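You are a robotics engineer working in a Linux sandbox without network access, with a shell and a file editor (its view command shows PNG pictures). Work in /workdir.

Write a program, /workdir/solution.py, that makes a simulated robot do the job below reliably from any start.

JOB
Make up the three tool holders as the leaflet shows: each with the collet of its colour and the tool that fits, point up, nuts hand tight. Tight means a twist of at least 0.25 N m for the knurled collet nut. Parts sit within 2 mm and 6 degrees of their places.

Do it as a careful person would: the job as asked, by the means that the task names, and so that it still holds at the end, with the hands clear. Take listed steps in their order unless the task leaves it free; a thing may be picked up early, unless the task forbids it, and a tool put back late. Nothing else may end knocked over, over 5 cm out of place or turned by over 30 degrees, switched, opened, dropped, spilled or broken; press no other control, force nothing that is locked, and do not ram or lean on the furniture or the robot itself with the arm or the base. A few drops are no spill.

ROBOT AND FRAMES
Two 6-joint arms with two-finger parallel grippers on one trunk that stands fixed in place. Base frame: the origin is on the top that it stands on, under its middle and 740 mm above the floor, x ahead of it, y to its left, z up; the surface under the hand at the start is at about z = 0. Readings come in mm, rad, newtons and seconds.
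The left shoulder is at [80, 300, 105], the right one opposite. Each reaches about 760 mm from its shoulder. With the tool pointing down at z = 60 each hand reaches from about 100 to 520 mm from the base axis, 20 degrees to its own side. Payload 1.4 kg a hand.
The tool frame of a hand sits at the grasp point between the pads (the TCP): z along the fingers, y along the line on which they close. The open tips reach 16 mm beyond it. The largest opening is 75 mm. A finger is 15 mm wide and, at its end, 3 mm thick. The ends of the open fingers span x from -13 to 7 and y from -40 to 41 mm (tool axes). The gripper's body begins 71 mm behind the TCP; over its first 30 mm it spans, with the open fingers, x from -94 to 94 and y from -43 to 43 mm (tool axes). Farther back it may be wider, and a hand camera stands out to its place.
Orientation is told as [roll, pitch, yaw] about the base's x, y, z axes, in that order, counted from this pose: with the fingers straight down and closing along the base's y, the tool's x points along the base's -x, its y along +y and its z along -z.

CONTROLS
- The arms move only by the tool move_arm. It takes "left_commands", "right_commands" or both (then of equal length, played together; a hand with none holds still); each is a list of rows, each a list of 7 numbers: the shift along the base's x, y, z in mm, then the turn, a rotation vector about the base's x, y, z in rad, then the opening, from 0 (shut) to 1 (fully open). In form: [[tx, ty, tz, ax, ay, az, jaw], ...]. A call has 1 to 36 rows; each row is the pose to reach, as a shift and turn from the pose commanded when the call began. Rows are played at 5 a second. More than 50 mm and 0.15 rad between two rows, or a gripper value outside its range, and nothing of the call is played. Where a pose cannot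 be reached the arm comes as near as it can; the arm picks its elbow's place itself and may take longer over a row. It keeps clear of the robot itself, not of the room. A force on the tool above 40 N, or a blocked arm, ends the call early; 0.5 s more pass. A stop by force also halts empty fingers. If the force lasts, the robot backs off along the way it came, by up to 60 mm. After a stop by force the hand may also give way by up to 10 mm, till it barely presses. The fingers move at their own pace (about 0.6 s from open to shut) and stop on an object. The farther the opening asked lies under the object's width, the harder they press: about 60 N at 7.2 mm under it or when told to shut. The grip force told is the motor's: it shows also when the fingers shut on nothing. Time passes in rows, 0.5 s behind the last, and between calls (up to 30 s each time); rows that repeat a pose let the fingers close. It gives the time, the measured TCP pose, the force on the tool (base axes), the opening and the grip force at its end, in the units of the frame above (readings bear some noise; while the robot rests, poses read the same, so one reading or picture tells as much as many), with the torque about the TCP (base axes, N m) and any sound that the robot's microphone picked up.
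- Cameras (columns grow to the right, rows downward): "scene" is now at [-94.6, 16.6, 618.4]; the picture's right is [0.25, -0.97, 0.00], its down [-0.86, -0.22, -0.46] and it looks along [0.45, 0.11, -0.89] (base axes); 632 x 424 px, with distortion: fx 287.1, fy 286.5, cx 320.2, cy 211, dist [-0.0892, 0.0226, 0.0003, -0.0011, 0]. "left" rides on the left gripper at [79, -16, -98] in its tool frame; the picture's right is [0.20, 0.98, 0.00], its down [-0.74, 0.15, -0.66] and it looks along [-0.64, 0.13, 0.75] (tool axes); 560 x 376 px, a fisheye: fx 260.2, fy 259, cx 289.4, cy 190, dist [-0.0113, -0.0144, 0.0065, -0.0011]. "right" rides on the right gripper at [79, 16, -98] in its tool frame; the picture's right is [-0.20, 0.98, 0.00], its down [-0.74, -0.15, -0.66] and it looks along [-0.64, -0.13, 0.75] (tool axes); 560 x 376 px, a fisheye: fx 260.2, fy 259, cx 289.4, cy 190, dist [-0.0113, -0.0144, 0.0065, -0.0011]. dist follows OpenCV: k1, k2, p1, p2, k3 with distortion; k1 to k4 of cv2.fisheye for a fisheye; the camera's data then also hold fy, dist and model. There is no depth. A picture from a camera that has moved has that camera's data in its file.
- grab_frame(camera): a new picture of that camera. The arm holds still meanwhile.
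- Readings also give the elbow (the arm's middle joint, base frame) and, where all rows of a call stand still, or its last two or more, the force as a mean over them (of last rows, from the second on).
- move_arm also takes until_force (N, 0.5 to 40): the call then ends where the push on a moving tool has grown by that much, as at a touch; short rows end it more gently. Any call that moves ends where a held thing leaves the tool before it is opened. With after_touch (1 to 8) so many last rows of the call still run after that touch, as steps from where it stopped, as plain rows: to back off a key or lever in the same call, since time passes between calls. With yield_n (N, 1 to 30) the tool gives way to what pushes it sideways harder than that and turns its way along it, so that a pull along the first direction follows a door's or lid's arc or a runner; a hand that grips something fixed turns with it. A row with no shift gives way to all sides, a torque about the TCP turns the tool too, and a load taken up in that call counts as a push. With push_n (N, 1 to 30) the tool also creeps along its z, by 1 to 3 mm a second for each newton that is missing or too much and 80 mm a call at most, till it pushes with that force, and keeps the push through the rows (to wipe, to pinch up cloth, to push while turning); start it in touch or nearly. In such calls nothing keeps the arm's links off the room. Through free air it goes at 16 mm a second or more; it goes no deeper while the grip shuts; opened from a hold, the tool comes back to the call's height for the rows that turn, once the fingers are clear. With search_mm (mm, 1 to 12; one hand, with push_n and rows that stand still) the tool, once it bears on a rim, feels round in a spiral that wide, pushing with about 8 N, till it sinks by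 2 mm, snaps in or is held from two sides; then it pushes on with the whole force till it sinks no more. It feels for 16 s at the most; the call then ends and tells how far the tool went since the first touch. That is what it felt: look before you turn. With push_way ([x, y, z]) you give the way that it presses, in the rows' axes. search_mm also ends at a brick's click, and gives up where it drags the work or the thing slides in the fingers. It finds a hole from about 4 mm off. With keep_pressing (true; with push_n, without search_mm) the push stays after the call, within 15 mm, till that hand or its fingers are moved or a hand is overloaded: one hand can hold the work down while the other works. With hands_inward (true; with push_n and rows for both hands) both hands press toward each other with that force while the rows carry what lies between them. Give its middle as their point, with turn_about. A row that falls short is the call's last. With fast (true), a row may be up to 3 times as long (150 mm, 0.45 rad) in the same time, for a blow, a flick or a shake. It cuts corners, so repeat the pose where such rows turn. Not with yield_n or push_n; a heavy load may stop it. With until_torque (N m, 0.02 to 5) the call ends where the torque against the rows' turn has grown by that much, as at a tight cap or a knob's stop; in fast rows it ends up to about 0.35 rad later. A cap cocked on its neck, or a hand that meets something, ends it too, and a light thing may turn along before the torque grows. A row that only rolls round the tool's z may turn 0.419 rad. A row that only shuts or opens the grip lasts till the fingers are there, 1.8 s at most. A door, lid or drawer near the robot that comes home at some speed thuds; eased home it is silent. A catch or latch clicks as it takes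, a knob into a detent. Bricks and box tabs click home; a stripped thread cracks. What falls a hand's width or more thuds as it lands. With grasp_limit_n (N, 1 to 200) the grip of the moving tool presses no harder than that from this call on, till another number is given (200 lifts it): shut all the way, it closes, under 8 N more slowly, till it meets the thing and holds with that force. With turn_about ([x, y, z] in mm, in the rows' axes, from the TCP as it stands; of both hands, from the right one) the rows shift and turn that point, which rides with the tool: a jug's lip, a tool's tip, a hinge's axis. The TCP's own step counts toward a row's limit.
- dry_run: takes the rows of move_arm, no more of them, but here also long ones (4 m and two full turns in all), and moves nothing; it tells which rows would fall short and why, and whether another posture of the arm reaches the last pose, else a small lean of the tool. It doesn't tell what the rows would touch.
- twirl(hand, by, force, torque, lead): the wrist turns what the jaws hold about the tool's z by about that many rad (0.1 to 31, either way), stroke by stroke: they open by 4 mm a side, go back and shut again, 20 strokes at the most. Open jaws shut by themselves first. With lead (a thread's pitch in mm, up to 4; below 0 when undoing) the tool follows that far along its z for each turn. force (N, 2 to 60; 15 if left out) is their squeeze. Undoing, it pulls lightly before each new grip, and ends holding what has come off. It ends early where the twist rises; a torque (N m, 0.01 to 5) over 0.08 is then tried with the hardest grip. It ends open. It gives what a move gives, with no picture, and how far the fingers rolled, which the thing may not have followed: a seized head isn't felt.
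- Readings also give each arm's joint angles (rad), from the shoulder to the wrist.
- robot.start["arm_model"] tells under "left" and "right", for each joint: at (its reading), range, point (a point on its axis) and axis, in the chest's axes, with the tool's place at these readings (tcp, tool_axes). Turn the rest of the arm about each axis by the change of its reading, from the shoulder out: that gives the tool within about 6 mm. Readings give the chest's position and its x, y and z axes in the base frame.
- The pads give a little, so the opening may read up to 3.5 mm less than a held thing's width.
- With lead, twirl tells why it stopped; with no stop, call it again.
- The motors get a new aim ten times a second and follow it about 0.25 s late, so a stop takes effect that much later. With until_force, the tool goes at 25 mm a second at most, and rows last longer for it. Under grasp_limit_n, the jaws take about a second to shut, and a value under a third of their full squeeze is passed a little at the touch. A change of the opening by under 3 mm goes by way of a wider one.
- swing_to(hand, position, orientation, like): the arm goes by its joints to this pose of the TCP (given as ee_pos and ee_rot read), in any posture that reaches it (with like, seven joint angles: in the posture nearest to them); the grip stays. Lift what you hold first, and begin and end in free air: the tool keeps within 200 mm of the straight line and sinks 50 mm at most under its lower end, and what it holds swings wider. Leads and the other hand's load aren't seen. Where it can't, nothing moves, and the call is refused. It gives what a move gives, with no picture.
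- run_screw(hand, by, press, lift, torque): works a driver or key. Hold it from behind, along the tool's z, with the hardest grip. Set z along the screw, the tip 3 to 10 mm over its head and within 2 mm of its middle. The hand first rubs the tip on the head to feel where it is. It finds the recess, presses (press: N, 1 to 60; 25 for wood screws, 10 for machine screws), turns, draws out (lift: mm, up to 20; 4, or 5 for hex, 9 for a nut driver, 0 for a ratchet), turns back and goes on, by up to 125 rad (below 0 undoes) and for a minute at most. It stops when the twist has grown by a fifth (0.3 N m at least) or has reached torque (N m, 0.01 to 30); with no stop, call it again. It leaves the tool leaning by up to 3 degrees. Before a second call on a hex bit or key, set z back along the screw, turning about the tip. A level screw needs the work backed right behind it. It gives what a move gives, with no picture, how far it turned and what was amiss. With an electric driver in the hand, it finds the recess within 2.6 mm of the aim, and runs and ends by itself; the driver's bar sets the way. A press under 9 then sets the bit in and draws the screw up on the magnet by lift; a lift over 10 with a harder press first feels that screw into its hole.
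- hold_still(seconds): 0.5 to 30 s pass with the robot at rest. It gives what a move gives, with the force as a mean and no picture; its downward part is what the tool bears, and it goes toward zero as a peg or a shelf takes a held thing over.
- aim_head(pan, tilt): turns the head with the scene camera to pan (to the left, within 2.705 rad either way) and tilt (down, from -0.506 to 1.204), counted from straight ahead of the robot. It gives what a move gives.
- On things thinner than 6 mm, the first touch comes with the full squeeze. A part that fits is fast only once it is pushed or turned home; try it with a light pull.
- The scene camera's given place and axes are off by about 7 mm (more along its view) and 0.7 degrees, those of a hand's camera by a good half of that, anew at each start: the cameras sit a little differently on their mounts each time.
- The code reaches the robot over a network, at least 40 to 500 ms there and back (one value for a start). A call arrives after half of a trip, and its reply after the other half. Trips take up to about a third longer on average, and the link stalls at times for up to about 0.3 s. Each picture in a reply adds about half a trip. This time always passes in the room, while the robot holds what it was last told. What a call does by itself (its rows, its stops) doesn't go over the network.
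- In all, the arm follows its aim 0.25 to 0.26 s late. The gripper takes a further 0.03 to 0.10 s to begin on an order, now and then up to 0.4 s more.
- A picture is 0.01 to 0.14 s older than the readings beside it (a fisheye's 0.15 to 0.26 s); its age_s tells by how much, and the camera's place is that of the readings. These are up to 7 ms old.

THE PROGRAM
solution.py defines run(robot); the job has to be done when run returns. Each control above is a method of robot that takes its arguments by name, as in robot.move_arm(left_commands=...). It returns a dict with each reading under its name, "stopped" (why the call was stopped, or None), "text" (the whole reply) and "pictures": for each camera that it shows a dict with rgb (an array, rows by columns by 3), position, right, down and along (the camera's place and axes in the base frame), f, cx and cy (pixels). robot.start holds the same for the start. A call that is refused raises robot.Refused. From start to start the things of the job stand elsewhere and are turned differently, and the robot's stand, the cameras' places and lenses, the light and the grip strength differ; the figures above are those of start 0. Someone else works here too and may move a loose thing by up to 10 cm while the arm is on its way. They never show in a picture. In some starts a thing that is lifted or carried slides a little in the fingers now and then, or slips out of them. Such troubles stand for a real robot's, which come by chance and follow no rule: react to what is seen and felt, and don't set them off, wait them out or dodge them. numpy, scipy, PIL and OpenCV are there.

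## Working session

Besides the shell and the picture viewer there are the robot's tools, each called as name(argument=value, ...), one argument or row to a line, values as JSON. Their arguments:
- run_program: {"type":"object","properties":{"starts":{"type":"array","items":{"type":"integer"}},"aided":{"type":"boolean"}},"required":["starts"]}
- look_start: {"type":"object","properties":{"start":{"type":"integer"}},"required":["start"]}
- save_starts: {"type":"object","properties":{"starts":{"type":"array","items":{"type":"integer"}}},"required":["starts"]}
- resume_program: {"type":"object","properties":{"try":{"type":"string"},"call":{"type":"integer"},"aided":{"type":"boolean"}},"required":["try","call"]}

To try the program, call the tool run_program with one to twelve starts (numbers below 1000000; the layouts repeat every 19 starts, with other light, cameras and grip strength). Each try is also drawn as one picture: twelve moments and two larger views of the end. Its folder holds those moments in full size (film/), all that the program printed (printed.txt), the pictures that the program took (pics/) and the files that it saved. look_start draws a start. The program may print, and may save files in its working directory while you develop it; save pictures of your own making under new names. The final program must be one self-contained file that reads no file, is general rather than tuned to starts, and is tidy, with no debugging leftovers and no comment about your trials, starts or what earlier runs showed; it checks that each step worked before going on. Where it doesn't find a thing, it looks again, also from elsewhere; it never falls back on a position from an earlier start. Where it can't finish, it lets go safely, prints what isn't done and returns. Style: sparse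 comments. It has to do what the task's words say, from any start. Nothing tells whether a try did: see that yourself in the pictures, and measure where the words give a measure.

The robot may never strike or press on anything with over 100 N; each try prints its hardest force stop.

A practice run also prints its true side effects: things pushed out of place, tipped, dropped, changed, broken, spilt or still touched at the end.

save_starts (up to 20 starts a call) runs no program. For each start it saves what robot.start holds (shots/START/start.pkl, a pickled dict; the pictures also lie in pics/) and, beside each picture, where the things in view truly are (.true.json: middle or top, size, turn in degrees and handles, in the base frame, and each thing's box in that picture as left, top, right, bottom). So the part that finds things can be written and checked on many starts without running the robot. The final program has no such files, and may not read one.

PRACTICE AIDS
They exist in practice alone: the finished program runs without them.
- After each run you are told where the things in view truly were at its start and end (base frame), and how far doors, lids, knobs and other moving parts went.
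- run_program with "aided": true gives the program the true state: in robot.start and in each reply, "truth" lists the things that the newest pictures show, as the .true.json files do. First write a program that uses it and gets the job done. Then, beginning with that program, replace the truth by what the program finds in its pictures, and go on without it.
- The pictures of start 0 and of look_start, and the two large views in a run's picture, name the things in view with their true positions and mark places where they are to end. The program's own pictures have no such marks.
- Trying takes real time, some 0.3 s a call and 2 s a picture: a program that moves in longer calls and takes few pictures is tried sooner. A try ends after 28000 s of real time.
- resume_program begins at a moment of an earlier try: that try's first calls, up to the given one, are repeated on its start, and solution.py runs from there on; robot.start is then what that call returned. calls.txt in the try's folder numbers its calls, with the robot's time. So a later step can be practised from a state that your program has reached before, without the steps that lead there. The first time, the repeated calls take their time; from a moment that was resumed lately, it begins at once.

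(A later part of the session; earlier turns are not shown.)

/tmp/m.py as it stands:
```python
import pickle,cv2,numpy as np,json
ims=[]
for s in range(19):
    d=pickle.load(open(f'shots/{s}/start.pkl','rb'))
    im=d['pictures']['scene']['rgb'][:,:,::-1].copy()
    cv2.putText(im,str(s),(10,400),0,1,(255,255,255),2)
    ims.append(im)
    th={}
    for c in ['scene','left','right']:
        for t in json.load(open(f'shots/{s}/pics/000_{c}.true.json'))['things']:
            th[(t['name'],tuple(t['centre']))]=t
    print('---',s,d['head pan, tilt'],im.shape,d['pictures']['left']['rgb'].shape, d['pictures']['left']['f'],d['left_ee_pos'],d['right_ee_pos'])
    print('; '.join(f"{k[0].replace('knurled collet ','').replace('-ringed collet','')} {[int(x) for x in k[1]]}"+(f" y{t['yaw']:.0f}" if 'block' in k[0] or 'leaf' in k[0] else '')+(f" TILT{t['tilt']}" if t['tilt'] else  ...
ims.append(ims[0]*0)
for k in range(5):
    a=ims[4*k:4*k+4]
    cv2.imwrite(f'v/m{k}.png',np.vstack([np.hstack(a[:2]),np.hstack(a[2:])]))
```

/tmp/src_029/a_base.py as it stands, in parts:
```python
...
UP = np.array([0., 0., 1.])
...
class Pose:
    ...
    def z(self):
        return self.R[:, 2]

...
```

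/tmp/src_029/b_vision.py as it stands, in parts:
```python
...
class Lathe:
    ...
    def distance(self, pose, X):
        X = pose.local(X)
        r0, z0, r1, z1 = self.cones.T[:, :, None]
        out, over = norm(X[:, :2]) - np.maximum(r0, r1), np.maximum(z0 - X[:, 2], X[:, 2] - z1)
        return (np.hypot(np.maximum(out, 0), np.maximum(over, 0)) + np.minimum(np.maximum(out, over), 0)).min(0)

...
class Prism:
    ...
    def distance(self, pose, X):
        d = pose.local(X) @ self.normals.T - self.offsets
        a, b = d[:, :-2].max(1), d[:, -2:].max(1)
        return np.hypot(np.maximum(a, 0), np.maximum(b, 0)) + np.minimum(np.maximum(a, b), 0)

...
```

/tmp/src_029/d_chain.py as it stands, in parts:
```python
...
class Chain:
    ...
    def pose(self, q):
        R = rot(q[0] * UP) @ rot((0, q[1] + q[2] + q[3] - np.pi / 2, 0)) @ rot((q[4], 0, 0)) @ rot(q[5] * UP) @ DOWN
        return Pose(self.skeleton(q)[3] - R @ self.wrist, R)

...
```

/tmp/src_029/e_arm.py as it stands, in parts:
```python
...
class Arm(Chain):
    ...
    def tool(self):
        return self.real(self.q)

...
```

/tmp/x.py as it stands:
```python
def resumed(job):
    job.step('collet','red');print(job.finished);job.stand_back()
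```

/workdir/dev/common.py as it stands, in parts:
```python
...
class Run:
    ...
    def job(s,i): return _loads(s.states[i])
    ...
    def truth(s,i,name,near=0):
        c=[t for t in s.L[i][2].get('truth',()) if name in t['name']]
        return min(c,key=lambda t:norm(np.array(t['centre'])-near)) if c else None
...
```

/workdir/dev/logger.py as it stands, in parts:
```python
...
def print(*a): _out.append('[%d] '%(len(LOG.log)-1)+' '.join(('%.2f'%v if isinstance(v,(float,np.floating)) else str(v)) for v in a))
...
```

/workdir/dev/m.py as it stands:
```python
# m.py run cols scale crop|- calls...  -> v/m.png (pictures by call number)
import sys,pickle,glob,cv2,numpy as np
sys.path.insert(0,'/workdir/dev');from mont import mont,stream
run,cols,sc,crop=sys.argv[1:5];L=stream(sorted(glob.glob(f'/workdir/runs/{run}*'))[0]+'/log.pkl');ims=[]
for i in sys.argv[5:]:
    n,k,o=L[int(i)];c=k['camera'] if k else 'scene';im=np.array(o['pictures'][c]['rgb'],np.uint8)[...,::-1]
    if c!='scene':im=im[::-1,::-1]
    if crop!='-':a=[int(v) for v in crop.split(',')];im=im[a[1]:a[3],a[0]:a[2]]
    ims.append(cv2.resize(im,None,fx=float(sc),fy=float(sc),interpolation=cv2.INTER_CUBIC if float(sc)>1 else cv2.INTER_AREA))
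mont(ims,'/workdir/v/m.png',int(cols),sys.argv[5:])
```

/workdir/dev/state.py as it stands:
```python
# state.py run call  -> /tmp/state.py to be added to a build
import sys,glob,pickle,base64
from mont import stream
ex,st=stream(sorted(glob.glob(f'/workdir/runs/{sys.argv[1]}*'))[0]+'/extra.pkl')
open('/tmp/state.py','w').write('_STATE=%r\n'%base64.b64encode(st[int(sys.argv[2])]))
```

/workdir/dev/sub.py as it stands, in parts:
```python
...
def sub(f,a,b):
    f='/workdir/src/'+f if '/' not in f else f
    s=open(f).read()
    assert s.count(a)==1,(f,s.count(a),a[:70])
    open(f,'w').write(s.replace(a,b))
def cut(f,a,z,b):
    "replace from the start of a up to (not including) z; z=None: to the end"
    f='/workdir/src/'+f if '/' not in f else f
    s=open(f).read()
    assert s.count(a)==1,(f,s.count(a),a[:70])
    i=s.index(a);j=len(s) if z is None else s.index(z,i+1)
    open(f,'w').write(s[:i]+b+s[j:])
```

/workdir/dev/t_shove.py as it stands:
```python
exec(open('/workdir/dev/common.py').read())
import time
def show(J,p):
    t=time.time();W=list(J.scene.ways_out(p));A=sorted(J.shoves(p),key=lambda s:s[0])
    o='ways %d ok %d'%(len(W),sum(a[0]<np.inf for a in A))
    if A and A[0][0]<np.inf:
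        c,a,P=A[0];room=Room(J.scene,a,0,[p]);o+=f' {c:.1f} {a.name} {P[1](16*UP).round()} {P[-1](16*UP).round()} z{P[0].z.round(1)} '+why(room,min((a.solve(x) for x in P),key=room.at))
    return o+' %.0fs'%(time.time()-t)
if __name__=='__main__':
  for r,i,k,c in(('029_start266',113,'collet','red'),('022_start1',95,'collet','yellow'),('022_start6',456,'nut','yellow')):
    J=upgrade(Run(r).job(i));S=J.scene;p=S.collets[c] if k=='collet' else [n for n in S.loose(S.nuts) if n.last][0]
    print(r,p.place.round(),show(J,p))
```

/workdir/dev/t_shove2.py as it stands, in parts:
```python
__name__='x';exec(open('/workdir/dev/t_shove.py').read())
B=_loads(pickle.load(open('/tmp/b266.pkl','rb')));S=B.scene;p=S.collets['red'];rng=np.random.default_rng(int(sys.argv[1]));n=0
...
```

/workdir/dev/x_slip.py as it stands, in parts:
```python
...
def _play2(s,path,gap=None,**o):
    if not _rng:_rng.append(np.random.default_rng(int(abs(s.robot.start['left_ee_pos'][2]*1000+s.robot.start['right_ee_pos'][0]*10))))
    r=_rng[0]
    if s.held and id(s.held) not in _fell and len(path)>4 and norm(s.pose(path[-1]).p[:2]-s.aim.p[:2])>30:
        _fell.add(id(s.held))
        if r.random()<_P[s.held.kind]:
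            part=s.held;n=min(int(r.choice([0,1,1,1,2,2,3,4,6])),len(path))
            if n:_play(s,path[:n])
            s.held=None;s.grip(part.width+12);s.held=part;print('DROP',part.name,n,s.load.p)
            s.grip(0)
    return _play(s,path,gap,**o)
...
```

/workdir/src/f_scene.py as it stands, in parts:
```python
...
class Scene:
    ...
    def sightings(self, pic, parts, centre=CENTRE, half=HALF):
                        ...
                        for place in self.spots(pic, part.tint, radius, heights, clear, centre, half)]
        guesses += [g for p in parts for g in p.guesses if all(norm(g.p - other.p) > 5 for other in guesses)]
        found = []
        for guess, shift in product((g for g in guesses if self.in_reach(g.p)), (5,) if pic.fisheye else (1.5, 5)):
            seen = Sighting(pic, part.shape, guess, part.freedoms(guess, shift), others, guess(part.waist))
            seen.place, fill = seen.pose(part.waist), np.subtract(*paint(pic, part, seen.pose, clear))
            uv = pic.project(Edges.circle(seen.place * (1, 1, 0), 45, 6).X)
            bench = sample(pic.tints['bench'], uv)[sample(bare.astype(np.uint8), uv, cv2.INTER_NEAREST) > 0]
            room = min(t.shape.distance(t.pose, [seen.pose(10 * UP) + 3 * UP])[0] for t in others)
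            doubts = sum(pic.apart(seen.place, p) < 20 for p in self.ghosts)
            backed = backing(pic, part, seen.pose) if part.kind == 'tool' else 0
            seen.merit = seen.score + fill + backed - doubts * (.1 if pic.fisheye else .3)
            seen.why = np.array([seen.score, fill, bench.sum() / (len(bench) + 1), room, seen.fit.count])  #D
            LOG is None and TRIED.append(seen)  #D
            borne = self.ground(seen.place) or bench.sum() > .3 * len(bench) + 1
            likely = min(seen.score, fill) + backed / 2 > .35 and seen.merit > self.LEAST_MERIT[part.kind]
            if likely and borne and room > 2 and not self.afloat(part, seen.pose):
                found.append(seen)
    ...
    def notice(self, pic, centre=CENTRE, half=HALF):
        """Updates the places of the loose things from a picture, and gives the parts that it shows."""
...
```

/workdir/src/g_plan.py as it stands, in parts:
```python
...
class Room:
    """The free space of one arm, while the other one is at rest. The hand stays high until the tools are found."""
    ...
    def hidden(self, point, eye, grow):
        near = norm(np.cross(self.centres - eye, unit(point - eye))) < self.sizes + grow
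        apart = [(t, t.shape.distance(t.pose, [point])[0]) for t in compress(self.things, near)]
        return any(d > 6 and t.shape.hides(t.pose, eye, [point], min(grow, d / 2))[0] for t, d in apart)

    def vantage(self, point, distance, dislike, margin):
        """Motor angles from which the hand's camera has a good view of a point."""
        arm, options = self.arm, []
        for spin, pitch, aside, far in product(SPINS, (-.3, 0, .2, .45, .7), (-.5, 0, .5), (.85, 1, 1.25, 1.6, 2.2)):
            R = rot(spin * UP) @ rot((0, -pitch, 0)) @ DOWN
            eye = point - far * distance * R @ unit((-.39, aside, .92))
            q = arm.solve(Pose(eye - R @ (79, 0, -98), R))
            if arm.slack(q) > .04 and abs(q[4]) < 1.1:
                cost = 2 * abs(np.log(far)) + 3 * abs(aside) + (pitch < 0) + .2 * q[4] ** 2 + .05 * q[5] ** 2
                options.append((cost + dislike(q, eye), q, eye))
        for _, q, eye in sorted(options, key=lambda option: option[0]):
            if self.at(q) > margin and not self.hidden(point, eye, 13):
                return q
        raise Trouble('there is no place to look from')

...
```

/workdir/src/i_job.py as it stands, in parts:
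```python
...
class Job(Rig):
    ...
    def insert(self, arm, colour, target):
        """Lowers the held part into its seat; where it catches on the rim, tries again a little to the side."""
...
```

```bash
cd /workdir; python3 - <<'E'
import sys;sys.path.insert(0,'dev')
from sub import *
cut('g_plan.py','''        apart = [(t, t.shape.distance''','''
    def vantage''','''        gaps = (t.shape.distance(t.pose, np.linspace(point, eye, 50)) for t in compress(self.things, near))
        return any(gap[0] > 6 and gap.min() < min(grow, gap[0] / 2) for gap in gaps)
''')
__name__='x';exec(open('/workdir/dev/t_shove.py').read())
R=Run('031_start266')
for i in (5,14):
  pic,J,a=R.pic(i);B=R.job(i-1);p=B.scene.collets['red'];B.scene.notice(pic);print(p.place,p.pose.z)
  for arm in B.arms:
    room=Room(B.scene,arm,75)
    print(room.vantage(p.place,210,lambda q,e:0,25))
  print(show(B,p))
E
grep -n "hides(" src/*.py | cut -c1-170; dev/build.sh /tmp/state.py /tmp/x.py
```

```text
[337.8  123.94  25.44] [ 0.98 -0.12  0.13]
[-0.65  0.21  1.37 -0.02 -0.03 -1.22]
[ 1.4   0.67  0.73 -0.04 -0.69 -1.35]
ways 99 ok 7 1.4 left [354. 112.  21.] [323. 134.  21.] z[ 0.1  0.1 -1. ] red holder(18):-4 collet for the yellow holder(18):1 yellow holder(18):2 slack 0.61 22s
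[338.83 124.74  26.08] [ 0.99 -0.08  0.13]
[-0.64  0.21  1.37 -0.02 -0.03 -1.22]
[ 1.4   0.68  0.72 -0.04 -0.69 -1.35]
ways 96 ok 7 1.1 left [355. 112.  22.] [324. 134.  22.] z[ 0.1  0.1 -1. ] red holder(18):-4 collet for the yellow holder(18):2 yellow holder(18):3 slack 0.61 22s
src/b_vision.py:167:        return edges[~self.hides(pose, eye, edges.X)]
src/b_vision.py:169:    def hides(self, pose, eye, X, grow=-.35):
src/b_vision.py:214:        return edges[~self.hides(pose, eye, edges.X)]
src/b_vision.py:216:    def hides(self, pose, eye, X, grow=-.35):
src/c_models.py:92:        edges = edges[~HOLDER.hides(pose, eye, edges.X)]
src/f_scene.py:79:                edges = edges[~thing.shape.hides(thing.pose, eye, edges.X, .3)]
src/f_scene.py:254:                edges = edges[~thing.shape.hides(thing.pose, eye, edges.X, 1)]
src/i_job.py:305:            behind = part.shape.hides(part.pose, pic.pose.p, ring, -1.5)
```

resume_program(
  try="029_start266",
  call=108,
  aided=true,
)

```text
start 266: the program ran to its end; ended at 652 s after 121 calls; force stops 0; side effects: none; picture: runs/032_start266/film.png
truly, at the start (base frame, mm): red-ringed collet middle [178.0, 63.0, 17.0], turned 145.0 degrees; thin end mill middle [344.0, -225.0, 37.0], turned -109.0 degrees; yellow-ringed collet middle [199.0, 171.0, 17.0], turned -92.0 degrees; spotting drill middle [380.0, -120.0, 41.0], turned -109.0 degrees; blue-ringed collet middle [209.0, 451.0, 17.0], turned 116.0 degrees; thick end mill middle [362.0, -172.0, 46.0], turned -109.0 degrees; knurled collet nut middle [186.0, 238.0, 11.0], turned -74.0 degrees; knurled collet nut middle [424.0, 83.0, 11.0], turned -154.0 degrees; knurled collet nut middle [205.0, -57.0, 11.0], turned -43.0 degrees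; tool block middle [362.0, -172.0, 13.0], turned -109.0 degrees; collet block middle [285.0, 390.0, 9.0], turned -90.0 degrees; leaflet middle [618.0, 186.0, 133.0], turned -90.0 degrees; calculator middle [670.0, -380.0, 10.0], turned -102.0 degrees; magnifying glass middle [670.0, 560.0, 9.0], turned -70.0 degrees
truly, at the end (base frame, mm): red-ringed collet middle [310.0, 200.0, 94.0], turned 121.0 degrees; thin end mill middle [344.0, -225.0, 37.0], turned -109.0 degrees; yellow-ringed collet middle [310.0, 100.0, 94.0], turned -89.0 degrees; spotting drill middle [380.0, -120.0, 41.0], turned -109.0 degrees; blue-ringed collet middle [310.0, 0.0, 94.0], turned 26.0 degrees; thick end mill middle [362.0, -172.0, 46.0], turned -109.0 degrees; knurled collet nut middle [186.0, 238.0, 11.0], turned -74.0 degrees; knurled collet nut middle [424.0, 83.0, 11.0], turned -154.0 degrees; knurled collet nut middle [205.0, -57.0, 11.0], turned -43.0 degrees; valve body middle [70.0, -925.0, 10.0], turned -86.0 degrees; locating pin middle [203.0, -925.0, 23.0], turned -90.0 degrees; heel post middle [257.0, -925.0, 31.0], turned -90.0 degrees; locating pin middle [203.0, -985.0, 23.0], turned -90.0 degrees; collet block middle [285.0, 390.0, 9.0], turned -90.0 degrees; pin stand middle [230.0, -985.0, 9.0], turned -90.0 degrees; locating pin middle [257.0, -985.0, 23.0], turned -90.0 degrees
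```

```bash
cd /workdir; cat runs/032_start266/log.txt | cut -c1-190 | grep -v "glance\|look\|sank" | head -70
```

```text
[7] SHOVE 1.17 ('left', array([353.72, 110.63,  37.27]), array([322.98, 132.97,  37.27]), array([ 0.08,  0.06, -1.  ]))
[14] TROUBLE collet red it is out of reach
[17] SHOVE 0.74 ('left', array([269.45, 149.87,  30.7 ]), array([306.62, 141.97,  30.7 ]), array([ 0.77,  0.16, -0.62]))
[23] TROUBLE collet red it is out of reach
[28] SHOVE 3.19 ('left', array([352.38, 166.68,  30.92]), array([333.38, 133.77,  30.92]), array([ 0.1 ,  0.02, -1.  ]))
[36] TROUBLE collet red it is out of reach
[43] SHOVE 2.49 ('left', array([356.2 , 110.62,  37.24]), array([325.46, 132.95,  37.24]), array([ 0.1 ,  0.02, -1.  ]))
[50] TROUBLE collet red it is out of reach
[55] SHOVE -1.66 ('left', array([318.87, 134.15,  31.03]), array([237.87, 134.15,  31.03]), array([ 0.77, -0.16, -0.62]))
[69] TROUBLE collet red it is out of reach
[72] PLAN collet for the red holder 1.95 left 1.66 -3.14 [199.88 127.51   9.57] [193.88  15.96   9.49]
[77] measure collet for the red holder 0.56 [-0.02  0.49 -0.17] 
[81] measure collet for the red holder 0.52 [-0.11 -0.2  -0.23] 
[83] regard 0.52 [ 0.02 -0.18 -0.02]  
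[85] regard 0.54 [ 0.04 -0.05 -0.05]  
[91] PLAN collet for the red holder 0.69 left 0.72 -3.14 [187.52  15.41   8.98] None
[96] measure collet for the red holder 0.71 [ 0.12 -0.56 -0.2 ] 
[99] measure collet for the red holder 0.66 [-0.24  0.71 -0.48] 
[101] regard 0.60 [-0.04  0.01  0.  ]  
[103] regard 0.57 [ 0.05  0.07 -0.  ]  
[109] regard 0.58 [ 0.24 -0.14 -0.02]  
[111] regard 0.62 [-0.03 -0.04  0.  ]  
[111] hover (0, 0) [ -1.14  -0.07 102.  ] [ 0.   1.4 -0.2]
[120] check collet for the red holder 0.69 0.92 [-0.16  0.02 -0.01] 
[120] {('collet', 'blue'), ('collet', 'yellow'), ('collet', 'red')}
[121] wall 808.41 rss 197 cpu 388.91 {'grab_frame': (37, 62), 'move_arm': (84, 358)}
```

```bash
cd /workdir; python3 - <<'E'
exec(open('/workdir/dev/common.py').read())
R=Run('032_start266')
for i,(n,k,o) in enumerate(R.L[:73]):
    if n=='grab_frame':
        t=R.truth(i,'red-r');y=R.truth(i,'yellow-r');p=R.job(i).scene.collets['red'];print(i,k['camera'],t and (t['centre'],t['yaw']),y and y['yaw'],p.pose and ((p.pose(17*UP)+(-2.7,13,0)).round(),p.pose.z.round(1)))
    elif n=='move_arm' and o['left_finger_gap']<5:print('   ',i,np.round(o['left_wrist_force']),(R.job(i).arms[0].tool(16*UP)+(-2.7,13,0)).round())
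E
python3 dev/m.py 032_start266 3 1 - 7 9 17 19 28 43
```

```text
1 scene ([326.0, 137.0, 23.0], -93.0) -109.0 None
3 scene ([326.0, 137.0, 23.0], -93.0) -109.0 None
5 left ([326.0, 137.0, 23.0], -93.0) -109.0 (array([325., 137.,  24.]), array([ 1. , -0. ,  0.1]))
7 left ([326.0, 137.0, 23.0], -93.0) -109.0 (array([325., 138.,  24.]), array([ 1. , -0.1,  0.1]))
    8 [-2.  1. -1.] [351. 122.  62.]
9 left ([326.0, 137.0, 23.0], -93.0) -109.0 (array([325., 138.,  24.]), array([ 1. , -0.1,  0.1]))
    10 [-4.  1. -1.] [354. 123.  63.]
    11 [ 0. -1.  1.] [353. 126.  62.]
    12 [0. 0. 1.] [351. 126.  21.]
    13 [ 2. -2.  0.] [324. 145.  21.]
    14 [ 0.  1. -2.] [324. 145.  60.]
15 scene ([308.0, 160.0, 23.0], -99.0) -109.0 (array([305., 155.,  24.]), array([1. , 0.2, 0.1]))
17 left ([308.0, 160.0, 23.0], -99.0) -89.0 (array([307., 160.,  24.]), array([ 1. , -0.1,  0.1]))
    18 [ 1. -1.  1.] [278. 164.  63.]
19 left ([308.0, 160.0, 23.0], -99.0) -89.0 (array([307., 160.,  24.]), array([ 1. , -0.1,  0.1]))
    20 [ 1. -1.  2.] [279. 164.  59.]
    21 [-1.  0.  2.] [279. 166.  21.]
    22 [-1.  0. -0.] [315. 160.  19.]
    23 [-0. -1. -2.] [317. 159.  62.]
24 scene ([335.0, 155.0, 23.0], -106.0) -89.0 None
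    25 [ 1. -2. -2.] [ 84. 690. 215.]
26 scene ([335.0, 155.0, 23.0], -106.0) -89.0 (array([342., 158.,  12.]), array([ 1. , -0.2,  0.1]))
28 left ([335.0, 155.0, 23.0], -106.0) -89.0 (array([334., 160.,  12.]), array([ 1. , -0.2,  0.1]))
    29 [1. 0. 1.] [350. 177.  58.]
30 left ([335.0, 155.0, 23.0], -106.0) -89.0 (array([334., 160.,  12.]), array([ 1. , -0.2,  0.1]))
    31 [-2.  0. -2.] [353. 178.  57.]
    32 [ 4. -2.  1.] [353. 181.  55.]
    33 [ 1. -1. -0.] [350. 181.  55.]
    34 [-0.  1.  1.] [352. 180.  17.]
    35 [3. 1. 0.] [335. 151.  15.]
    36 [-1.  0. -1.] [333. 150.  53.]
37 scene ([329.0, 137.0, 23.0], -97.0) -89.0 None
    38 [-0.  0. -1.] [ 83. 693. 209.]
39 scene ([329.0, 137.0, 23.0], -97.0) -89.0 None
41 left ([329.0, 137.0, 23.0], -97.0) -89.0 (array([327., 137.,  24.]), array([ 1. , -0.1,  0.1]))
43 left ([329.0, 137.0, 23.0], -97.0) -89.0 (array([328., 137.,  24.]), array([ 1. , -0.1,  0.1]))
    44 [-3.  2. -1.] [353. 124.  62.]
45 left ([329.0, 137.0, 23.0], -97.0) -89.0 (array([328., 137.,  24.]), array([ 1. , -0.1,  0.1]))
    46 [-3.  1. -1.] [356. 122.  63.]
    47 [ 2. -1.  0.] [356. 123.  60.]
    48 [-1.  1.  0.] [356. 124.  24.]
    49 [ 2. -2. -0.] [328. 144.  23.]
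    50 [-0. -0. -1.] [328. 145.  61.]
51 scene ([302.0, 145.0, 23.0], -93.0) -89.0 None
    52 [-0. -3. -2.] [ 82. 690. 213.]
53 scene ([302.0, 145.0, 23.0], -93.0) -89.0 (array([301., 142.,  24.]), array([1. , 0.2, 0.1]))
55 left ([302.0, 145.0, 23.0], -93.0) -89.0 (array([300., 145.,  24.]), array([ 1. , -0. ,  0.1]))
    56 [ 2. -1.  2.] [329. 144.  62.]
57 left ([302.0, 145.0, 23.0], -93.0) -89.0 (array([300., 145.,  24.]), array([ 1. , -0. ,  0.1]))
    58 [-0.  1.  0.] [329. 145.  60.]
    59 [1. 1. 4.] [336. 141.  31.]
    60 [-1. -0.  4.] [336. 140.  31.]
    61 [-1.  2.  6.] [335. 139.  30.]
    62 [-1. -0.  7.] [336. 140.  30.]
    63 [-1.  1.  6.] [337. 138.  30.]
    64 [-1.  1.  3.] [337. 138.  30.]
    65 [ 2. -0.  5.] [333. 140.  31.]
    66 [-1.  3.  5.] [336. 139.  30.]
    67 [ 0. -2.  6.] [336. 139.  30.]
    68 [ 3. -2.  3.] [249. 148.  18.]
    69 [ 1.  1. -1.] [238. 161.  38.]
70 scene ([211.0, 154.0, 12.0], -78.0) -89.0 None
    71 [ 1. -3. -3.] [ 83. 690. 213.]
72 scene ([211.0, 154.0, 12.0], -78.0) -89.0 (array([211., 150.,  12.]), array([0.8, 0.6, 0.1]))
```

View /workdir/v/m.png

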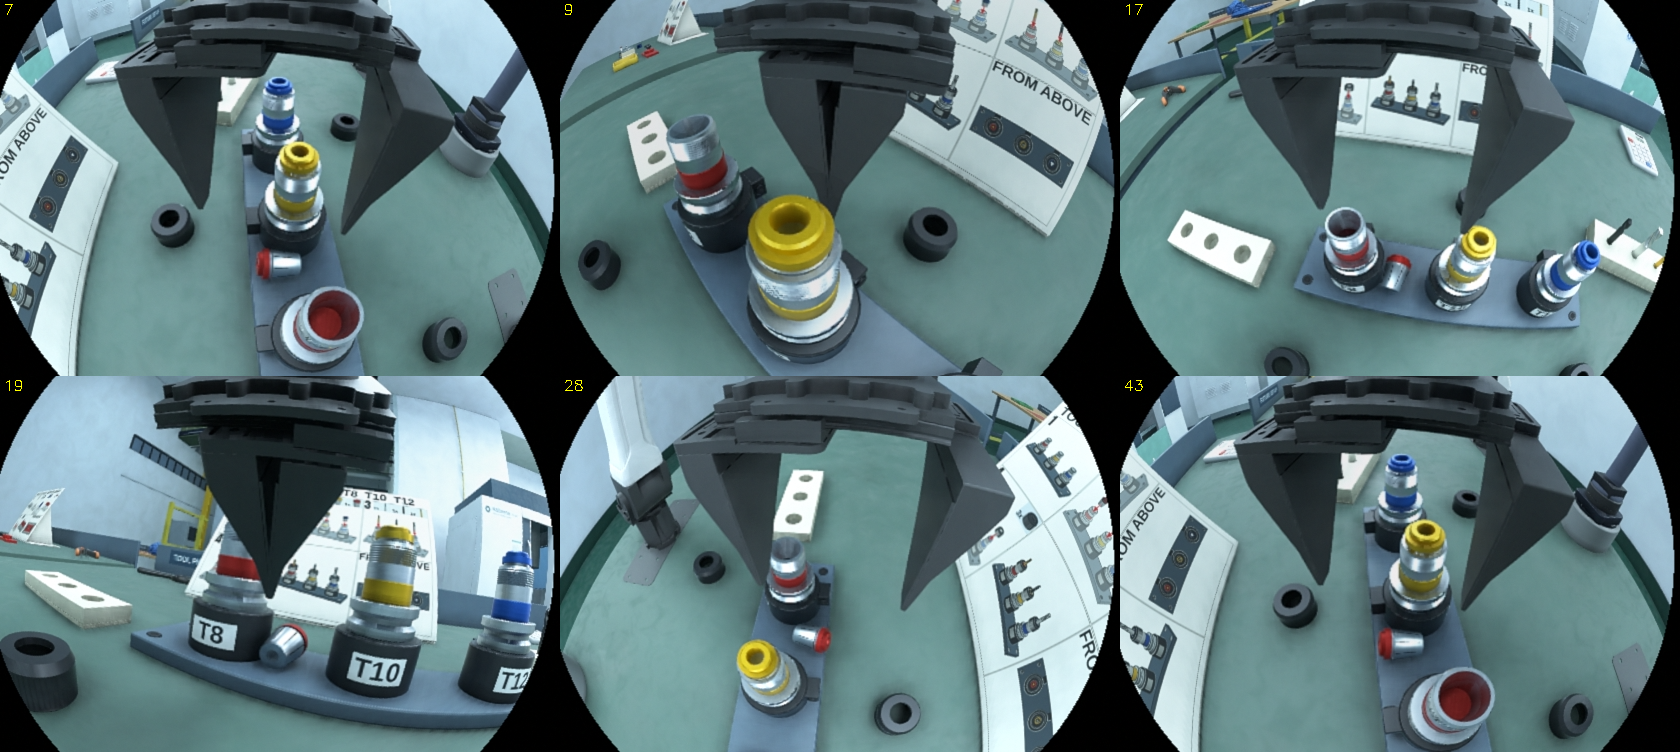

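```bash
cd /workdir; python3 - <<'E'
import sys;sys.path.insert(0,'dev')
from sub import *
sub('f_scene.py','''            room = min(t.shape.distance(t.pose, [seen.pose(10 * UP) + 3 * UP])[0] for t in others)
''','''            core = seen.pose(10 * UP) + 3 * UP * (part.kind == 'tool')
            room = min(t.shape.distance(t.pose, [core])[0] for t in others)
''')
E
grep -h "held thing left" runs/02[3-9]*/log.txt | cut -c1-50; sed -e 's/n=min(int(r.choice(\[0,1,1,1,2,2,3,4,6\])),len(path))/n=max(len(path)-int(r.choice([0,1,2,2,2,3,3,4])),1)/' -e 's/_P=.*/_P=dict(collet=.6,tool=.35,nut=.5)/' dev/x_slip.py > dev/x_slip2.py; grep -n "n=max\|_P=" dev/x_slip2.py; (python3 dev/t_plan.py 0 1 2 3 4 5 6 7 8 9 > /tmp/a0 & python3 dev/t_plan.py 10 11 12 13 14 15 16 17 18 > /tmp/a1; wait); cat /tmp/a0 /tmp/a1 | cut -c1-220; dev/build.sh dev/x_slip2.py
```

```text
[547]   > heard: thud | stopped in row 12 (right h
[32]   > stopped in row 8 (right hand): the held t
[109]   > stopped in row 1 (right hand): the held 
[109] TROUBLE collet yellow stopped in row 1 (righ
[203]   > stopped in row 1 (right hand): the held 
[371]   > stopped in row 9 (right hand): the held 
[36]   > stopped in row 1 (right hand): the held t
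[36] TROUBLE collet red stopped in row 1 (right ha
[48]   > stopped in row 12 (right hand): the held 
[611]   > stopped in row 9 (right hand): the held 
[66]   > stopped in row 1 (right hand): the held t
[243]   > stopped in row 9 (left hand): the held t
[37]   > stopped in row 9 (left hand): the held th
[97]   > stopped in row 9 (right hand): the held t
[102]   > stopped in row 1 (left hand): the held t
[102] TROUBLE collet blue stopped in row 1 (left h
[64]   > stopped in row 7 (right hand): the held t
[35]   > stopped in row 11 (left hand): the held t
4:_P=dict(collet=.6,tool=.35,nut=.5)
11:            part=s.held;n=max(len(path)-int(r.choice([0,1,2,2,2,3,3,4])),1)
0 l.20:.0 l.20:.0 l.20:.0 r.80:.0 l.50:.1 r.50:.0 l.20:.1 [l.00 2.8] l.35:.2 [l.20 2.8] r.35:.0 [l.20 2.7] 14
1 r.20:.0 r.35:.1 r.20:.2 r.35:.2 r.35:.1 r.35:.1 l.35:.0 [r.20 2.7] l.50:.0 [r.00 2.8] r-.20:1.4 >180,-80> r.35:.0 [r.00 2.8] 20
2 r.20:.0 r.50:.3 r.20:.2 r.35:.0 r.35:.0 r.50:.0 r.20:.0 [r.00 2.8] r.35:.0 [r.00 2.8] r.20:.3 (0.7) [r.00 2.8] 12
3 l.20:.0 l.50:1.8 r.20:.0 r.35:.0 r.35:.1 r.35:.0 l.35:.0 [l.20 2.7] l.50:.0 [r.00 2.8] r.35:.0 [r.00 2.8] 17
4 r.20:.0 l.50:.0 r.20:.0 r.35:.1 r.35:.0 r.35:.0 l.35:.0 [r.20 2.7] r.20:1.2 [r.00 2.8] r.35:.1 [r.00 2.8] 13
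5 r.20:.0 r.20:.0 l.72:.2 r.35:.1 r.35:.0 r.35:.0 l.35:.0 [l.20 2.5] r.35:.0 [r.00 2.8] r.35:.0 [r.00 2.8] 12
6 r.20:.0 r.35:.0 r.20:.1 r.35:.1 r.35:.0 r.50:.0 r.20:.0 [r.00 2.8] l.80:1.0 (1.4) [r.00 2.8] r.35:.0 [r.00 2.8] 16
7 r.20:.1 r.20:.1 r.20:.0 r.35:.1 r.35:.1 r.35:.1 r.35:.2 [r.00 2.8] r.35:.0 [r.00 2.8] r.35:.5 [r.00 2.8] 12
8 l.20:.0 r.20:.0 r.65:.4 r.35:.1 <long 43> l1.00:1.4 r.35:.1 l.35:.0 [l.20 2.7] r.35:.0 [r.00 2.8] r.35:.0 [r.00 2.8] 11
9 l-.20:.0 l.35:.0 r.20:.0 r.35:.2 l1.00:.7 r.35:.3 l.35:.0 [l.20 2.8] r.35:.1 [r.00 2.8] r.35:.0 [r.00 2.8] 12
10 l.65:.0 l.50:.0 r.20:.0 r.35:.2 r.35:.3 r.35:.1 l.35:.0 [r.20 2.7] l.50:.0 [r.00 2.8] r.35:.0 [r.00 2.8] 11
11 r.20:.1 r.20:.0 l.72:.0 r.35:.2 r.35:.1 r.35:.1 l.35:.0 [r.20 2.7] r.35:.2 [r.00 2.8] r.35:.0 [r.00 2.8] 12
12 l.20:.1 l.20:.0 l.20:.0 l.35:.1 l.35:.0 l.35:.0 l.35:.0 [l.00 2.8] l.20:1.6 [l.20 2.8] r.35:.0 [l.00 2.8] 16
13 r.20:.0 r.20:.0 r.20:.3 r.35:.1 r.35:.0 r.50:.0 l.35:.0 [r.00 2.8] l.65:.0 [r.00 2.8] r.35:1.5 [r.00 2.8] 16
14 l.35:.0 r.20:.0 r.20:.0 r.35:.1 r.35:.0 r.35:.0 l.35:.0 [r.20 2.8] r.35:.4 [r.00 2.8] r.35:.3 [r.00 2.8] 11
15 r.20:.2 l.50:.0 l.72:.1 r.35:.1 l1.00:.1 r.35:.2 l.50:.9 [r.20 2.7] r.50:.1 [r.00 2.8] r.35:.0 [r.00 2.8] 13
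16 r.20:.1 r.20:.0 r.72:.0 r.35:.1 r.35:1.1 r.35:.1 r.35:.0 [r.20 2.8] r.35:.0 [r.00 2.8] r.35:.0 [r.00 2.8] 12
17 r.50:.6 l.50:.0 r.20:.1 r.35:.2 r.35:.1 r.35:.1 l.35:.0 [r.20 2.7] l.50:.0 [r.00 2.8] r.35:.0 [r.00 2.8] 11
18 l.20:.0 r.20:.0 r.20:.0 r.35:.1 r.35:.2 r.35:.9 l.35:.0 [l.20 2.7] r.35:.0 [r.00 2.8] r.35:.0 [r.00 2.8] 11
```

run_program(
  starts=[152,157,164,168],
  aided=true,
)

```text
start 152: the program ran to its end; ended at 2324 s after 855 calls; force stops 0; side effects: none; picture: runs/033_start152/film.png
truly, at the start (base frame, mm): red-ringed collet middle [178.0, 63.0, 17.0], turned 145.0 degrees; thin end mill middle [344.0, -225.0, 37.0], turned -109.0 degrees; yellow-ringed collet middle [199.0, 171.0, 17.0], turned -92.0 degrees; spotting drill middle [380.0, -120.0, 41.0], turned -109.0 degrees; blue-ringed collet middle [209.0, 451.0, 17.0], turned 116.0 degrees; thick end mill middle [362.0, -172.0, 46.0], turned -109.0 degrees; knurled collet nut middle [186.0, 238.0, 11.0], turned -74.0 degrees; knurled collet nut middle [424.0, 83.0, 11.0], turned -154.0 degrees; knurled collet nut middle [205.0, -57.0, 11.0], turned -43.0 degrees; tool block middle [362.0, -172.0, 13.0], turned -109.0 degrees; collet block middle [285.0, 390.0, 9.0], turned -90.0 degrees; leaflet middle [618.0, 186.0, 133.0], turned -90.0 degrees; calculator middle [670.0, -380.0, 10.0], turned -102.0 degrees; magnifying glass middle [670.0, 560.0, 9.0], turned -70.0 degrees
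truly, at the end (base frame, mm): red-ringed collet middle [310.0, 200.0, 94.0], turned 13.0 degrees; thin end mill middle [309.0, 200.0, 110.0], turned -60.0 degrees; spotting drill middle [310.0, 101.0, 114.0], turned -109.0 degrees; blue-ringed collet middle [310.0, 0.0, 94.0], turned -159.0 degrees; thick end mill middle [310.0, 0.0, 119.0], turned -85.0 degrees; knurled collet nut middle [307.0, 200.0, 102.0], turned -118.0 degrees; knurled collet nut middle [310.0, 0.0, 106.0], turned 57.0 degrees; knurled collet nut middle [310.0, 100.0, 106.0], turned -8.0 degrees; valve body middle [70.0, -925.0, 10.0], turned -86.0 degrees; locating pin middle [203.0, -925.0, 23.0], turned -90.0 degrees; heel post middle [257.0, -925.0, 31.0], turned -90.0 degrees; locating pin middle [203.0, -985.0, 23.0], turned -90.0 degrees; collet block middle [285.0, 390.0, 9.0], turned -90.0 degrees; pin stand middle [230.0, -985.0, 9.0], turned -90.0 degrees; locating pin middle [257.0, -985.0, 23.0], turned -90.0 degrees; valve body middle [70.0, -1045.0, 10.0], turned -97.0 degrees
[855] Not done: the red holder, from its nut on (the nut is nowhere to be seen).

start 157: the program ran to its end; ended at 762 s after 453 calls; force stops 0; side effects: none; picture: runs/033_start157/film.png
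truly, at the start (base frame, mm): red-ringed collet middle [434.0, -99.0, 17.0], turned 179.0 degrees; thin end mill middle [327.0, -430.0, 37.0], turned -64.0 degrees; yellow-ringed collet middle [97.0, 130.0, 17.0], turned -161.0 degrees; spotting drill middle [278.0, -329.0, 41.0], turned -64.0 degrees; blue-ringed collet middle [337.0, 305.0, 17.0], turned 10.0 degrees; thick end mill middle [303.0, -380.0, 46.0], turned -64.0 degrees; knurled collet nut middle [437.0, 271.0, 11.0], turned -74.0 degrees; knurled collet nut middle [184.0, -60.0, 11.0], turned 169.0 degrees; knurled collet nut middle [511.0, -363.0, 11.0], turned 106.0 degrees; tool block middle [303.0, -380.0, 13.0], turned -64.0 degrees; collet block middle [285.0, 190.0, 9.0], turned -90.0 degrees; magnifying glass middle [670.0, 360.0, 9.0], turned -70.0 degrees; leaflet middle [591.0, -6.0, 133.0], turned -98.0 degrees; calculator middle [670.0, -580.0, 10.0], turned -102.0 degrees
truly, at the end (base frame, mm): red-ringed collet middle [310.0, 0.0, 94.0], turned 55.0 degrees; thin end mill middle [310.0, 0.0, 110.0], turned 60.0 degrees; yellow-ringed collet middle [310.0, -100.0, 94.0], turned 150.0 degrees; spotting drill middle [309.0, -100.0, 114.0], turned -16.0 degrees; blue-ringed collet middle [310.0, -200.0, 94.0], turned -74.0 degrees; thick end mill middle [310.0, -200.0, 119.0], turned -140.0 degrees; knurled collet nut middle [310.0, 0.0, 106.0], turned -117.0 degrees; knurled collet nut middle [310.0, -100.0, 106.0], turned 141.0 degrees; knurled collet nut middle [310.0, -200.0, 106.0], turned 143.0 degrees; tool block middle [302.0, -380.0, 13.0], turned -64.0 degrees

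start 164: the program ran to its end; ended at 719 s after 526 calls; force stops 0; side effects: none; picture: runs/033_start164/film.png
truly, at the start (base frame, mm): red-ringed collet middle [175.0, 90.0, 17.0], turned 32.0 degrees; thin end mill middle [140.0, -172.0, 37.0], turned -123.0 degrees; yellow-ringed collet middle [380.0, 295.0, 17.0], turned 55.0 degrees; spotting drill middle [201.0, -78.0, 41.0], turned -123.0 degrees; blue-ringed collet middle [58.0, 479.0, 17.0], turned 131.0 degrees; thick end mill middle [170.0, -125.0, 46.0], turned -123.0 degrees; knurled collet nut middle [425.0, 585.0, 11.0], turned -68.0 degrees; knurled collet nut middle [340.0, 180.0, 11.0], turned 143.0 degrees; knurled collet nut middle [385.0, -147.0, 11.0], turned -100.0 degrees; leaflet middle [566.0, 148.0, 133.0], turned -97.0 degrees; collet block middle [235.0, 440.0, 9.0], turned -90.0 degrees; calculator middle [620.0, -330.0, 10.0], turned -102.0 degrees; tool block middle [170.0, -125.0, 13.0], turned -123.0 degrees; magnifying glass middle [620.0, 610.0, 9.0], turned -70.0 degrees
truly, at the end (base frame, mm): red-ringed collet middle [259.0, 250.0, 94.0], turned 120.0 degrees; thin end mill middle [259.0, 250.0, 110.0], turned -21.0 degrees; spotting drill middle [260.0, 150.0, 114.0], turned 74.0 degrees; blue-ringed collet middle [260.0, 49.0, 94.0], turned -30.0 degrees; thick end mill middle [260.0, 49.0, 119.0], turned -95.0 degrees; knurled collet nut middle [260.0, 250.0, 106.0], turned -119.0 degrees; knurled collet nut middle [260.0, 150.0, 106.0], turned -140.0 degrees; knurled collet nut middle [260.0, 50.0, 106.0], turned 150.0 degrees; locating pin middle [153.0, -875.0, 23.0], turned -90.0 degrees; valve body middle [20.0, -875.0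, 10.0], turned -86.0 degrees; heel post middle [207.0, -875.0, 31.0], turned -90.0 degrees; locating pin middle [153.0, -935.0, 23.0], turned -90.0 degrees; collet block middle [235.0, 440.0, 9.0], turned -90.0 degrees; locating pin middle [207.0, -935.0, 23.0], turned -90.0 degrees; pin stand middle [180.0, -935.0, 9.0], turned -90.0 degrees; locating pin middle [153.0, -995.0, 23.0], turned -90.0 degrees

start 168: the program ran to its end; ended at 537 s after 370 calls; force stops 0; side effects: none; picture: runs/033_start168/film.png
truly, at the start (base frame, mm): red-ringed collet middle [426.0, -172.0, 17.0], turned -149.0 degrees; thin end mill middle [142.0, -480.0, 37.0], turned -97.0 degrees; yellow-ringed collet middle [438.0, -49.0, 17.0], turned -155.0 degrees; blue-ringed collet middle [538.0, 57.0, 17.0], turned -25.0 degrees; thick end mill middle [149.0, -424.0, 46.0], turned -97.0 degrees; knurled collet nut middle [167.0, 40.0, 11.0], turned -83.0 degrees; knurled collet nut middle [191.0, -56.0, 11.0], turned 77.0 degrees; knurled collet nut middle [400.0, -315.0, 11.0], turned -109.0 degrees; collet block middle [285.0, 140.0, 9.0], turned -90.0 degrees; leaflet middle [601.0, -208.0, 133.0], turned -99.0 degrees; tool block middle [149.0, -424.0, 13.0], turned -97.0 degrees; magnifying glass middle [670.0, 310.0, 9.0], turned -70.0 degrees
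truly, at the end (base frame, mm): red-ringed collet middle [309.0, -50.0, 94.0], turned -179.0 degrees; thin end mill middle [309.0, -50.0, 110.0], turned 41.0 degrees; yellow-ringed collet middle [310.0, -150.0, 94.0], turned -180.0 degrees; spotting drill middle [310.0, -150.0, 114.0], turned 12.0 degrees; blue-ringed collet middle [310.0, -250.0, 94.0], turned -48.0 degrees; thick end mill middle [310.0, -250.0, 119.0], turned -1.0 degrees; knurled collet nut middle [310.0, -50.0, 106.0], turned 143.0 degrees; knurled collet nut middle [310.0, -150.0, 106.0], turned 58.0 degrees; knurled collet nut middle [310.0, -250.0, 106.0], turned -111.0 degrees; tool block middle [149.0, -424.0, 13.0], turned -97.0 degrees
```

```bash
cd /workdir; for d in runs/033_*; do echo == $d; grep -E "DROP|TROUBLE|SHOVE|Not done|Error|wall|  > .*force" $d/log.txt | cut -c1-150; done
```

```text
== runs/033_start152
[33] DROP collet for the red holder 8 [302.52 185.9  121.46]
[41] TROUBLE collet red it is not on the holder
[48] TROUBLE collet red out of reach
[67] TROUBLE collet red it slipped out of the fingers
[70] TROUBLE collet red it stands elsewhere
[116] DROP collet for the yellow holder 7 [312.68 111.59 114.75]
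[137] DROP collet for the blue holder 20 [329.98  36.15 114.26]
[145] TROUBLE collet blue it is not on the holder
[335] DROP nut 8 [313.45 212.95 155.98]
[347] TROUBLE nut red it does not sit at its height
[364] DROP nut 6 [341.21 120.88 160.8 ]
[372] TROUBLE nut yellow it is not on the holder
[375] TROUBLE nut yellow it is not where it was
[417] TROUBLE nut blue it is not where it was
[420] TROUBLE nut blue it is not where it was
[425] TROUBLE nut blue it is not where it was
[434] TROUBLE nut blue it is not where it was
[441] TROUBLE nut blue it is not where it was
[454] TROUBLE nut blue it is not where it was
[506] TROUBLE nut blue it is not where it was
[565] TROUBLE nut blue it is not where it was
[634] TROUBLE nut blue it is not where it was
[648] TROUBLE nut blue it is not where it was
[657] TROUBLE nut red it does not sit at its height
[662] TROUBLE nut blue it is not where it was
[665] TROUBLE nut blue it is not where it was
[670] TROUBLE nut blue it is not where it was
[706] TROUBLE nut blue it slipped out of the fingers
[763] TROUBLE nut red it is not on the holder
[783] TROUBLE nut red it is not where it was
[854] TROUBLE nut red the nut is nowhere to be seen
[855] Not done: the red holder, from its nut on (the nut is nowhere to be seen).
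[855] wall 3150.21 rss 249 cpu 1077.43 {'aim_head': (1, 2), 'move_arm': (493, 1478), 'grab_frame': (361, 580)}
== runs/033_start157
[25] TROUBLE collet red it stands elsewhere
[45] DROP collet for the red holder 8 [310.62 -41.56 140.29]
[53] TROUBLE collet red it is not on the holder
[60] SHOVE -1.64 ('right', array([310.18, -67.32,  35.98]), array([236.18, -34.37,  35.98]), array([ 0.77, -0.16, -0.62]))
[71] TROUBLE collet red it is out of reach
[289] DROP tool for the blue holder 7 [ 319.84 -251.78  133.9 ]
[290] TROUBLE tool blue it slipped out of the fingers
[301] TROUBLE tool blue it stands elsewhere
[304] TROUBLE tool blue it is out of reach
[392] DROP nut 15 [308.66  -8.03 159.73]
[453] wall 1082.49 rss 218 cpu 288.13 {'aim_head': (1, 2), 'move_arm': (320, 582), 'grab_frame': (132, 196)}
== runs/033_start164
[65] DROP collet for the yellow holder 8 [266.79 151.78 127.6 ]
[73] TROUBLE collet yellow it is not on the holder
[172] DROP tool for the red holder 16 [278.75 207.59 154.57]
[173] TROUBLE tool red it slipped out of the fingers
[240] DROP tool for the yellow holder 10 [259.81 134.72 158.8 ]
[248] TROUBLE tool yellow it is not on the holder
[369] DROP nut 15 [253.15 249.27 158.23]
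[455] DROP nut 11 [243.1   30.39 192.18]
[463] TROUBLE nut blue it is not on the holder
[526] wall 991.38 rss 233 cpu 146.59 {'aim_head': (1, 2), 'move_arm': (386, 629), 'grab_frame': (139, 206)}
== runs/033_start168
[130] DROP tool for the red holder 21 [ 335.96 -111.47  141.48]
[131] TROUBLE tool red it slipped out of the fingers
[263] DROP nut 8 [300.89 -65.04 170.26]
[271] TROUBLE nut red it is not on the holder
[343] DROP nut 7 [ 303.03 -151.07  167.95]
[364] DROP nut 9 [ 311.24 -258.95  172.86]
[370] wall 769.33 rss 216 cpu 126.12 {'aim_head': (1, 2), 'move_arm': (262, 465), 'grab_frame': (107, 165)}
```

```bash
cd /workdir; grep -E "PLAN|measure|check" runs/033_start152/log.txt | awk -F'[][]' '$2>=335 && $2<=710' | cut -c1-170 | head -60; python3 dev/m.py 033_start152 3 1 - 341 343 417 420 425 434
```

```text
[339] check nut 0.31 0.63 [-0.08 -0.07 -6.05] err [ 2.9 -0.1 -2.1] true [307, 200, 102] tilt 19
[341] check nut 0.13 0.73 [-0.06  0.01 -2.97] err [2.9 0.  1. ] true [307, 200, 102] tilt 19
[343] check nut 0.25 0.68 [-0.12  0.1  -3.81] err [2.9 0.1 0.2] true [307, 200, 102] tilt 19
[345] check nut 0.29 0.76 [-0.04 -0.05 -5.34] err [ 3.  -0.1 -1.3] true [307, 200, 102] tilt 19
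[347] check nut 0.25 0.77 [-0.15  0.16 -0.8 ] err [2.8 0.2 3.2] true [307, 200, 102] tilt 19
[348] PLAN nut 0.33 left 0.35 -1.26 [430.51  97.23   0.34] None
[357] measure nut 0.73 [-0.13  0.28 -0.34] err [-0.7  0.8 -0.3] true [424, 83, 11] tilt 0
[360] measure nut 0.74 [-0.04  0.16 -0.38] err [-0.7  0.9 -0.4] true [424, 83, 11] tilt 0
[368] check nut 0.15 0.28 [-0.02  0.05 -2.84] err [  3.  -99.9   1.2] true [307, 200, 102] tilt 19
[370] check nut 0.11 0.08 [-0.07 -0.02 -6.84] err [   2.9 -100.    -2.8] true [307, 200, 102] tilt 19
[372] check nut 0.28 0.30 [ 0.11  0.03 -3.63] err [   3.1 -100.     0.4] true [307, 200, 102] tilt 19
[373] PLAN nut 3.40 left 2.47 0.00 [512.11 167.24  22.31] [175.13 131.57  24.28]
[376] PLAN nut 0.08 left 0.35 -1.26 [211.7  -43.58   0.03] None
[382] measure nut 0.74 [-0.58  0.28  0.47] err [0.  0.4 0.5] true [205, -58, 11] tilt 0
[390] measure nut 0.74 [-0.34 -0.14  0.52] err [-0.3  0.2  0.5] true [205, -58, 11] tilt 0
[411] check nut 0.66 0.90 [ 0.12  0.01 -0.1 ] err [ 0.1  0.  -0.1] true [310, 100, 106] tilt 0
[412] check nut 0.64 0.91 [ 0.14  0.   -0.15] err [ 0.1  0.  -0.1] true [310, 100, 106] tilt 0
[415] PLAN nut 5.25 left 2.41 -0.42 [512.44 167.11  22.39] [175.13  71.57  24.28]
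[418] PLAN nut 5.68 left 2.41 0.63 [513.2  167.51  21.96] [175.13  71.57  24.28]
[421] PLAN nut 5.31 right 2.41 -0.63 [512.38 167.03  22.34] [184.87 -88.43  24.28]
[430] PLAN nut 6.93 right 2.41 -0.63 [511.07 165.46  20.77] [184.87 -88.43  24.28]
[439] PLAN nut 7.05 left 2.41 -0.63 [510.8  164.91  20.39] [175.13  71.57  24.28]
[452] PLAN nut 7.14 left 2.41 0.63 [510.47 165.7   21.28] [175.13  71.57  24.28]
[504] PLAN nut 0.56 left 1.01 -0.21 [ 16.68 659.4   20.8 ] None
[563] PLAN nut 7.96 right 2.41 -0.84 [511.04 164.97  23.04] [184.87 -88.43  24.28]
[632] PLAN nut 0.42 right 0.91 0.00 [  96.17 -549.49   20.44] None
[645] PLAN nut 0.31 right 1.01 -0.21 [  63.98 -145.04   20.71] None
[649] check nut 0.00 0.00 [0. 0. 0.] err [3. 0. 4.] true [307, 200, 102] tilt 19
[651] check nut 0.19 0.74 [-0.15  0.04 -2.92] err [2.8 0.  1.1] true [307, 200, 102] tilt 19
[653] check nut 0.27 0.71 [-0.09  0.13 -5.79] err [ 2.9  0.1 -1.8] true [307, 200, 102] tilt 19
[655] check nut 0.24 0.79 [ 0.03 -0.03 -5.49] err [ 3.  -0.  -1.5] true [307, 200, 102] tilt 19
[657] check nut 0.22 0.74 [-0.1   0.1  -2.86] err [2.9 0.1 1.1] true [307, 200, 102] tilt 19
[660] PLAN nut 8.48 left 2.47 0.21 [513.06 167.12  22.04] [175.13  71.57  24.28]
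[663] PLAN nut 9.13 left 2.41 -0.42 [512.36 167.13  22.34] [175.13  71.57  24.28]
[668] PLAN nut 1.81 left 1.51 2.93 [389.37 729.58  20.88] [185.   -88.66  20.8 ]
[690] PLAN nut 10.08 left 2.41 0.63 [510.63 164.35  21.27] [175.13  71.57  24.28]
[698] measure nut 0.55 [ 0.47  1.27 -0.62] err [ 1.1  0.5 -0.6] true [504, 152, 11] tilt 180
[703] measure nut 0.52 [-0.03 -0.27 -0.96] err [ 0.1 -0.7 -1. ] true [505, 153, 11] tilt 180
[706]   > stopped in row 8 (left hand): the held thing left the tool; the commanded pose is now the measured one
[707] PLAN nut 0.51 left 0.50 0.00 [513.19  71.59   0.43] None
```

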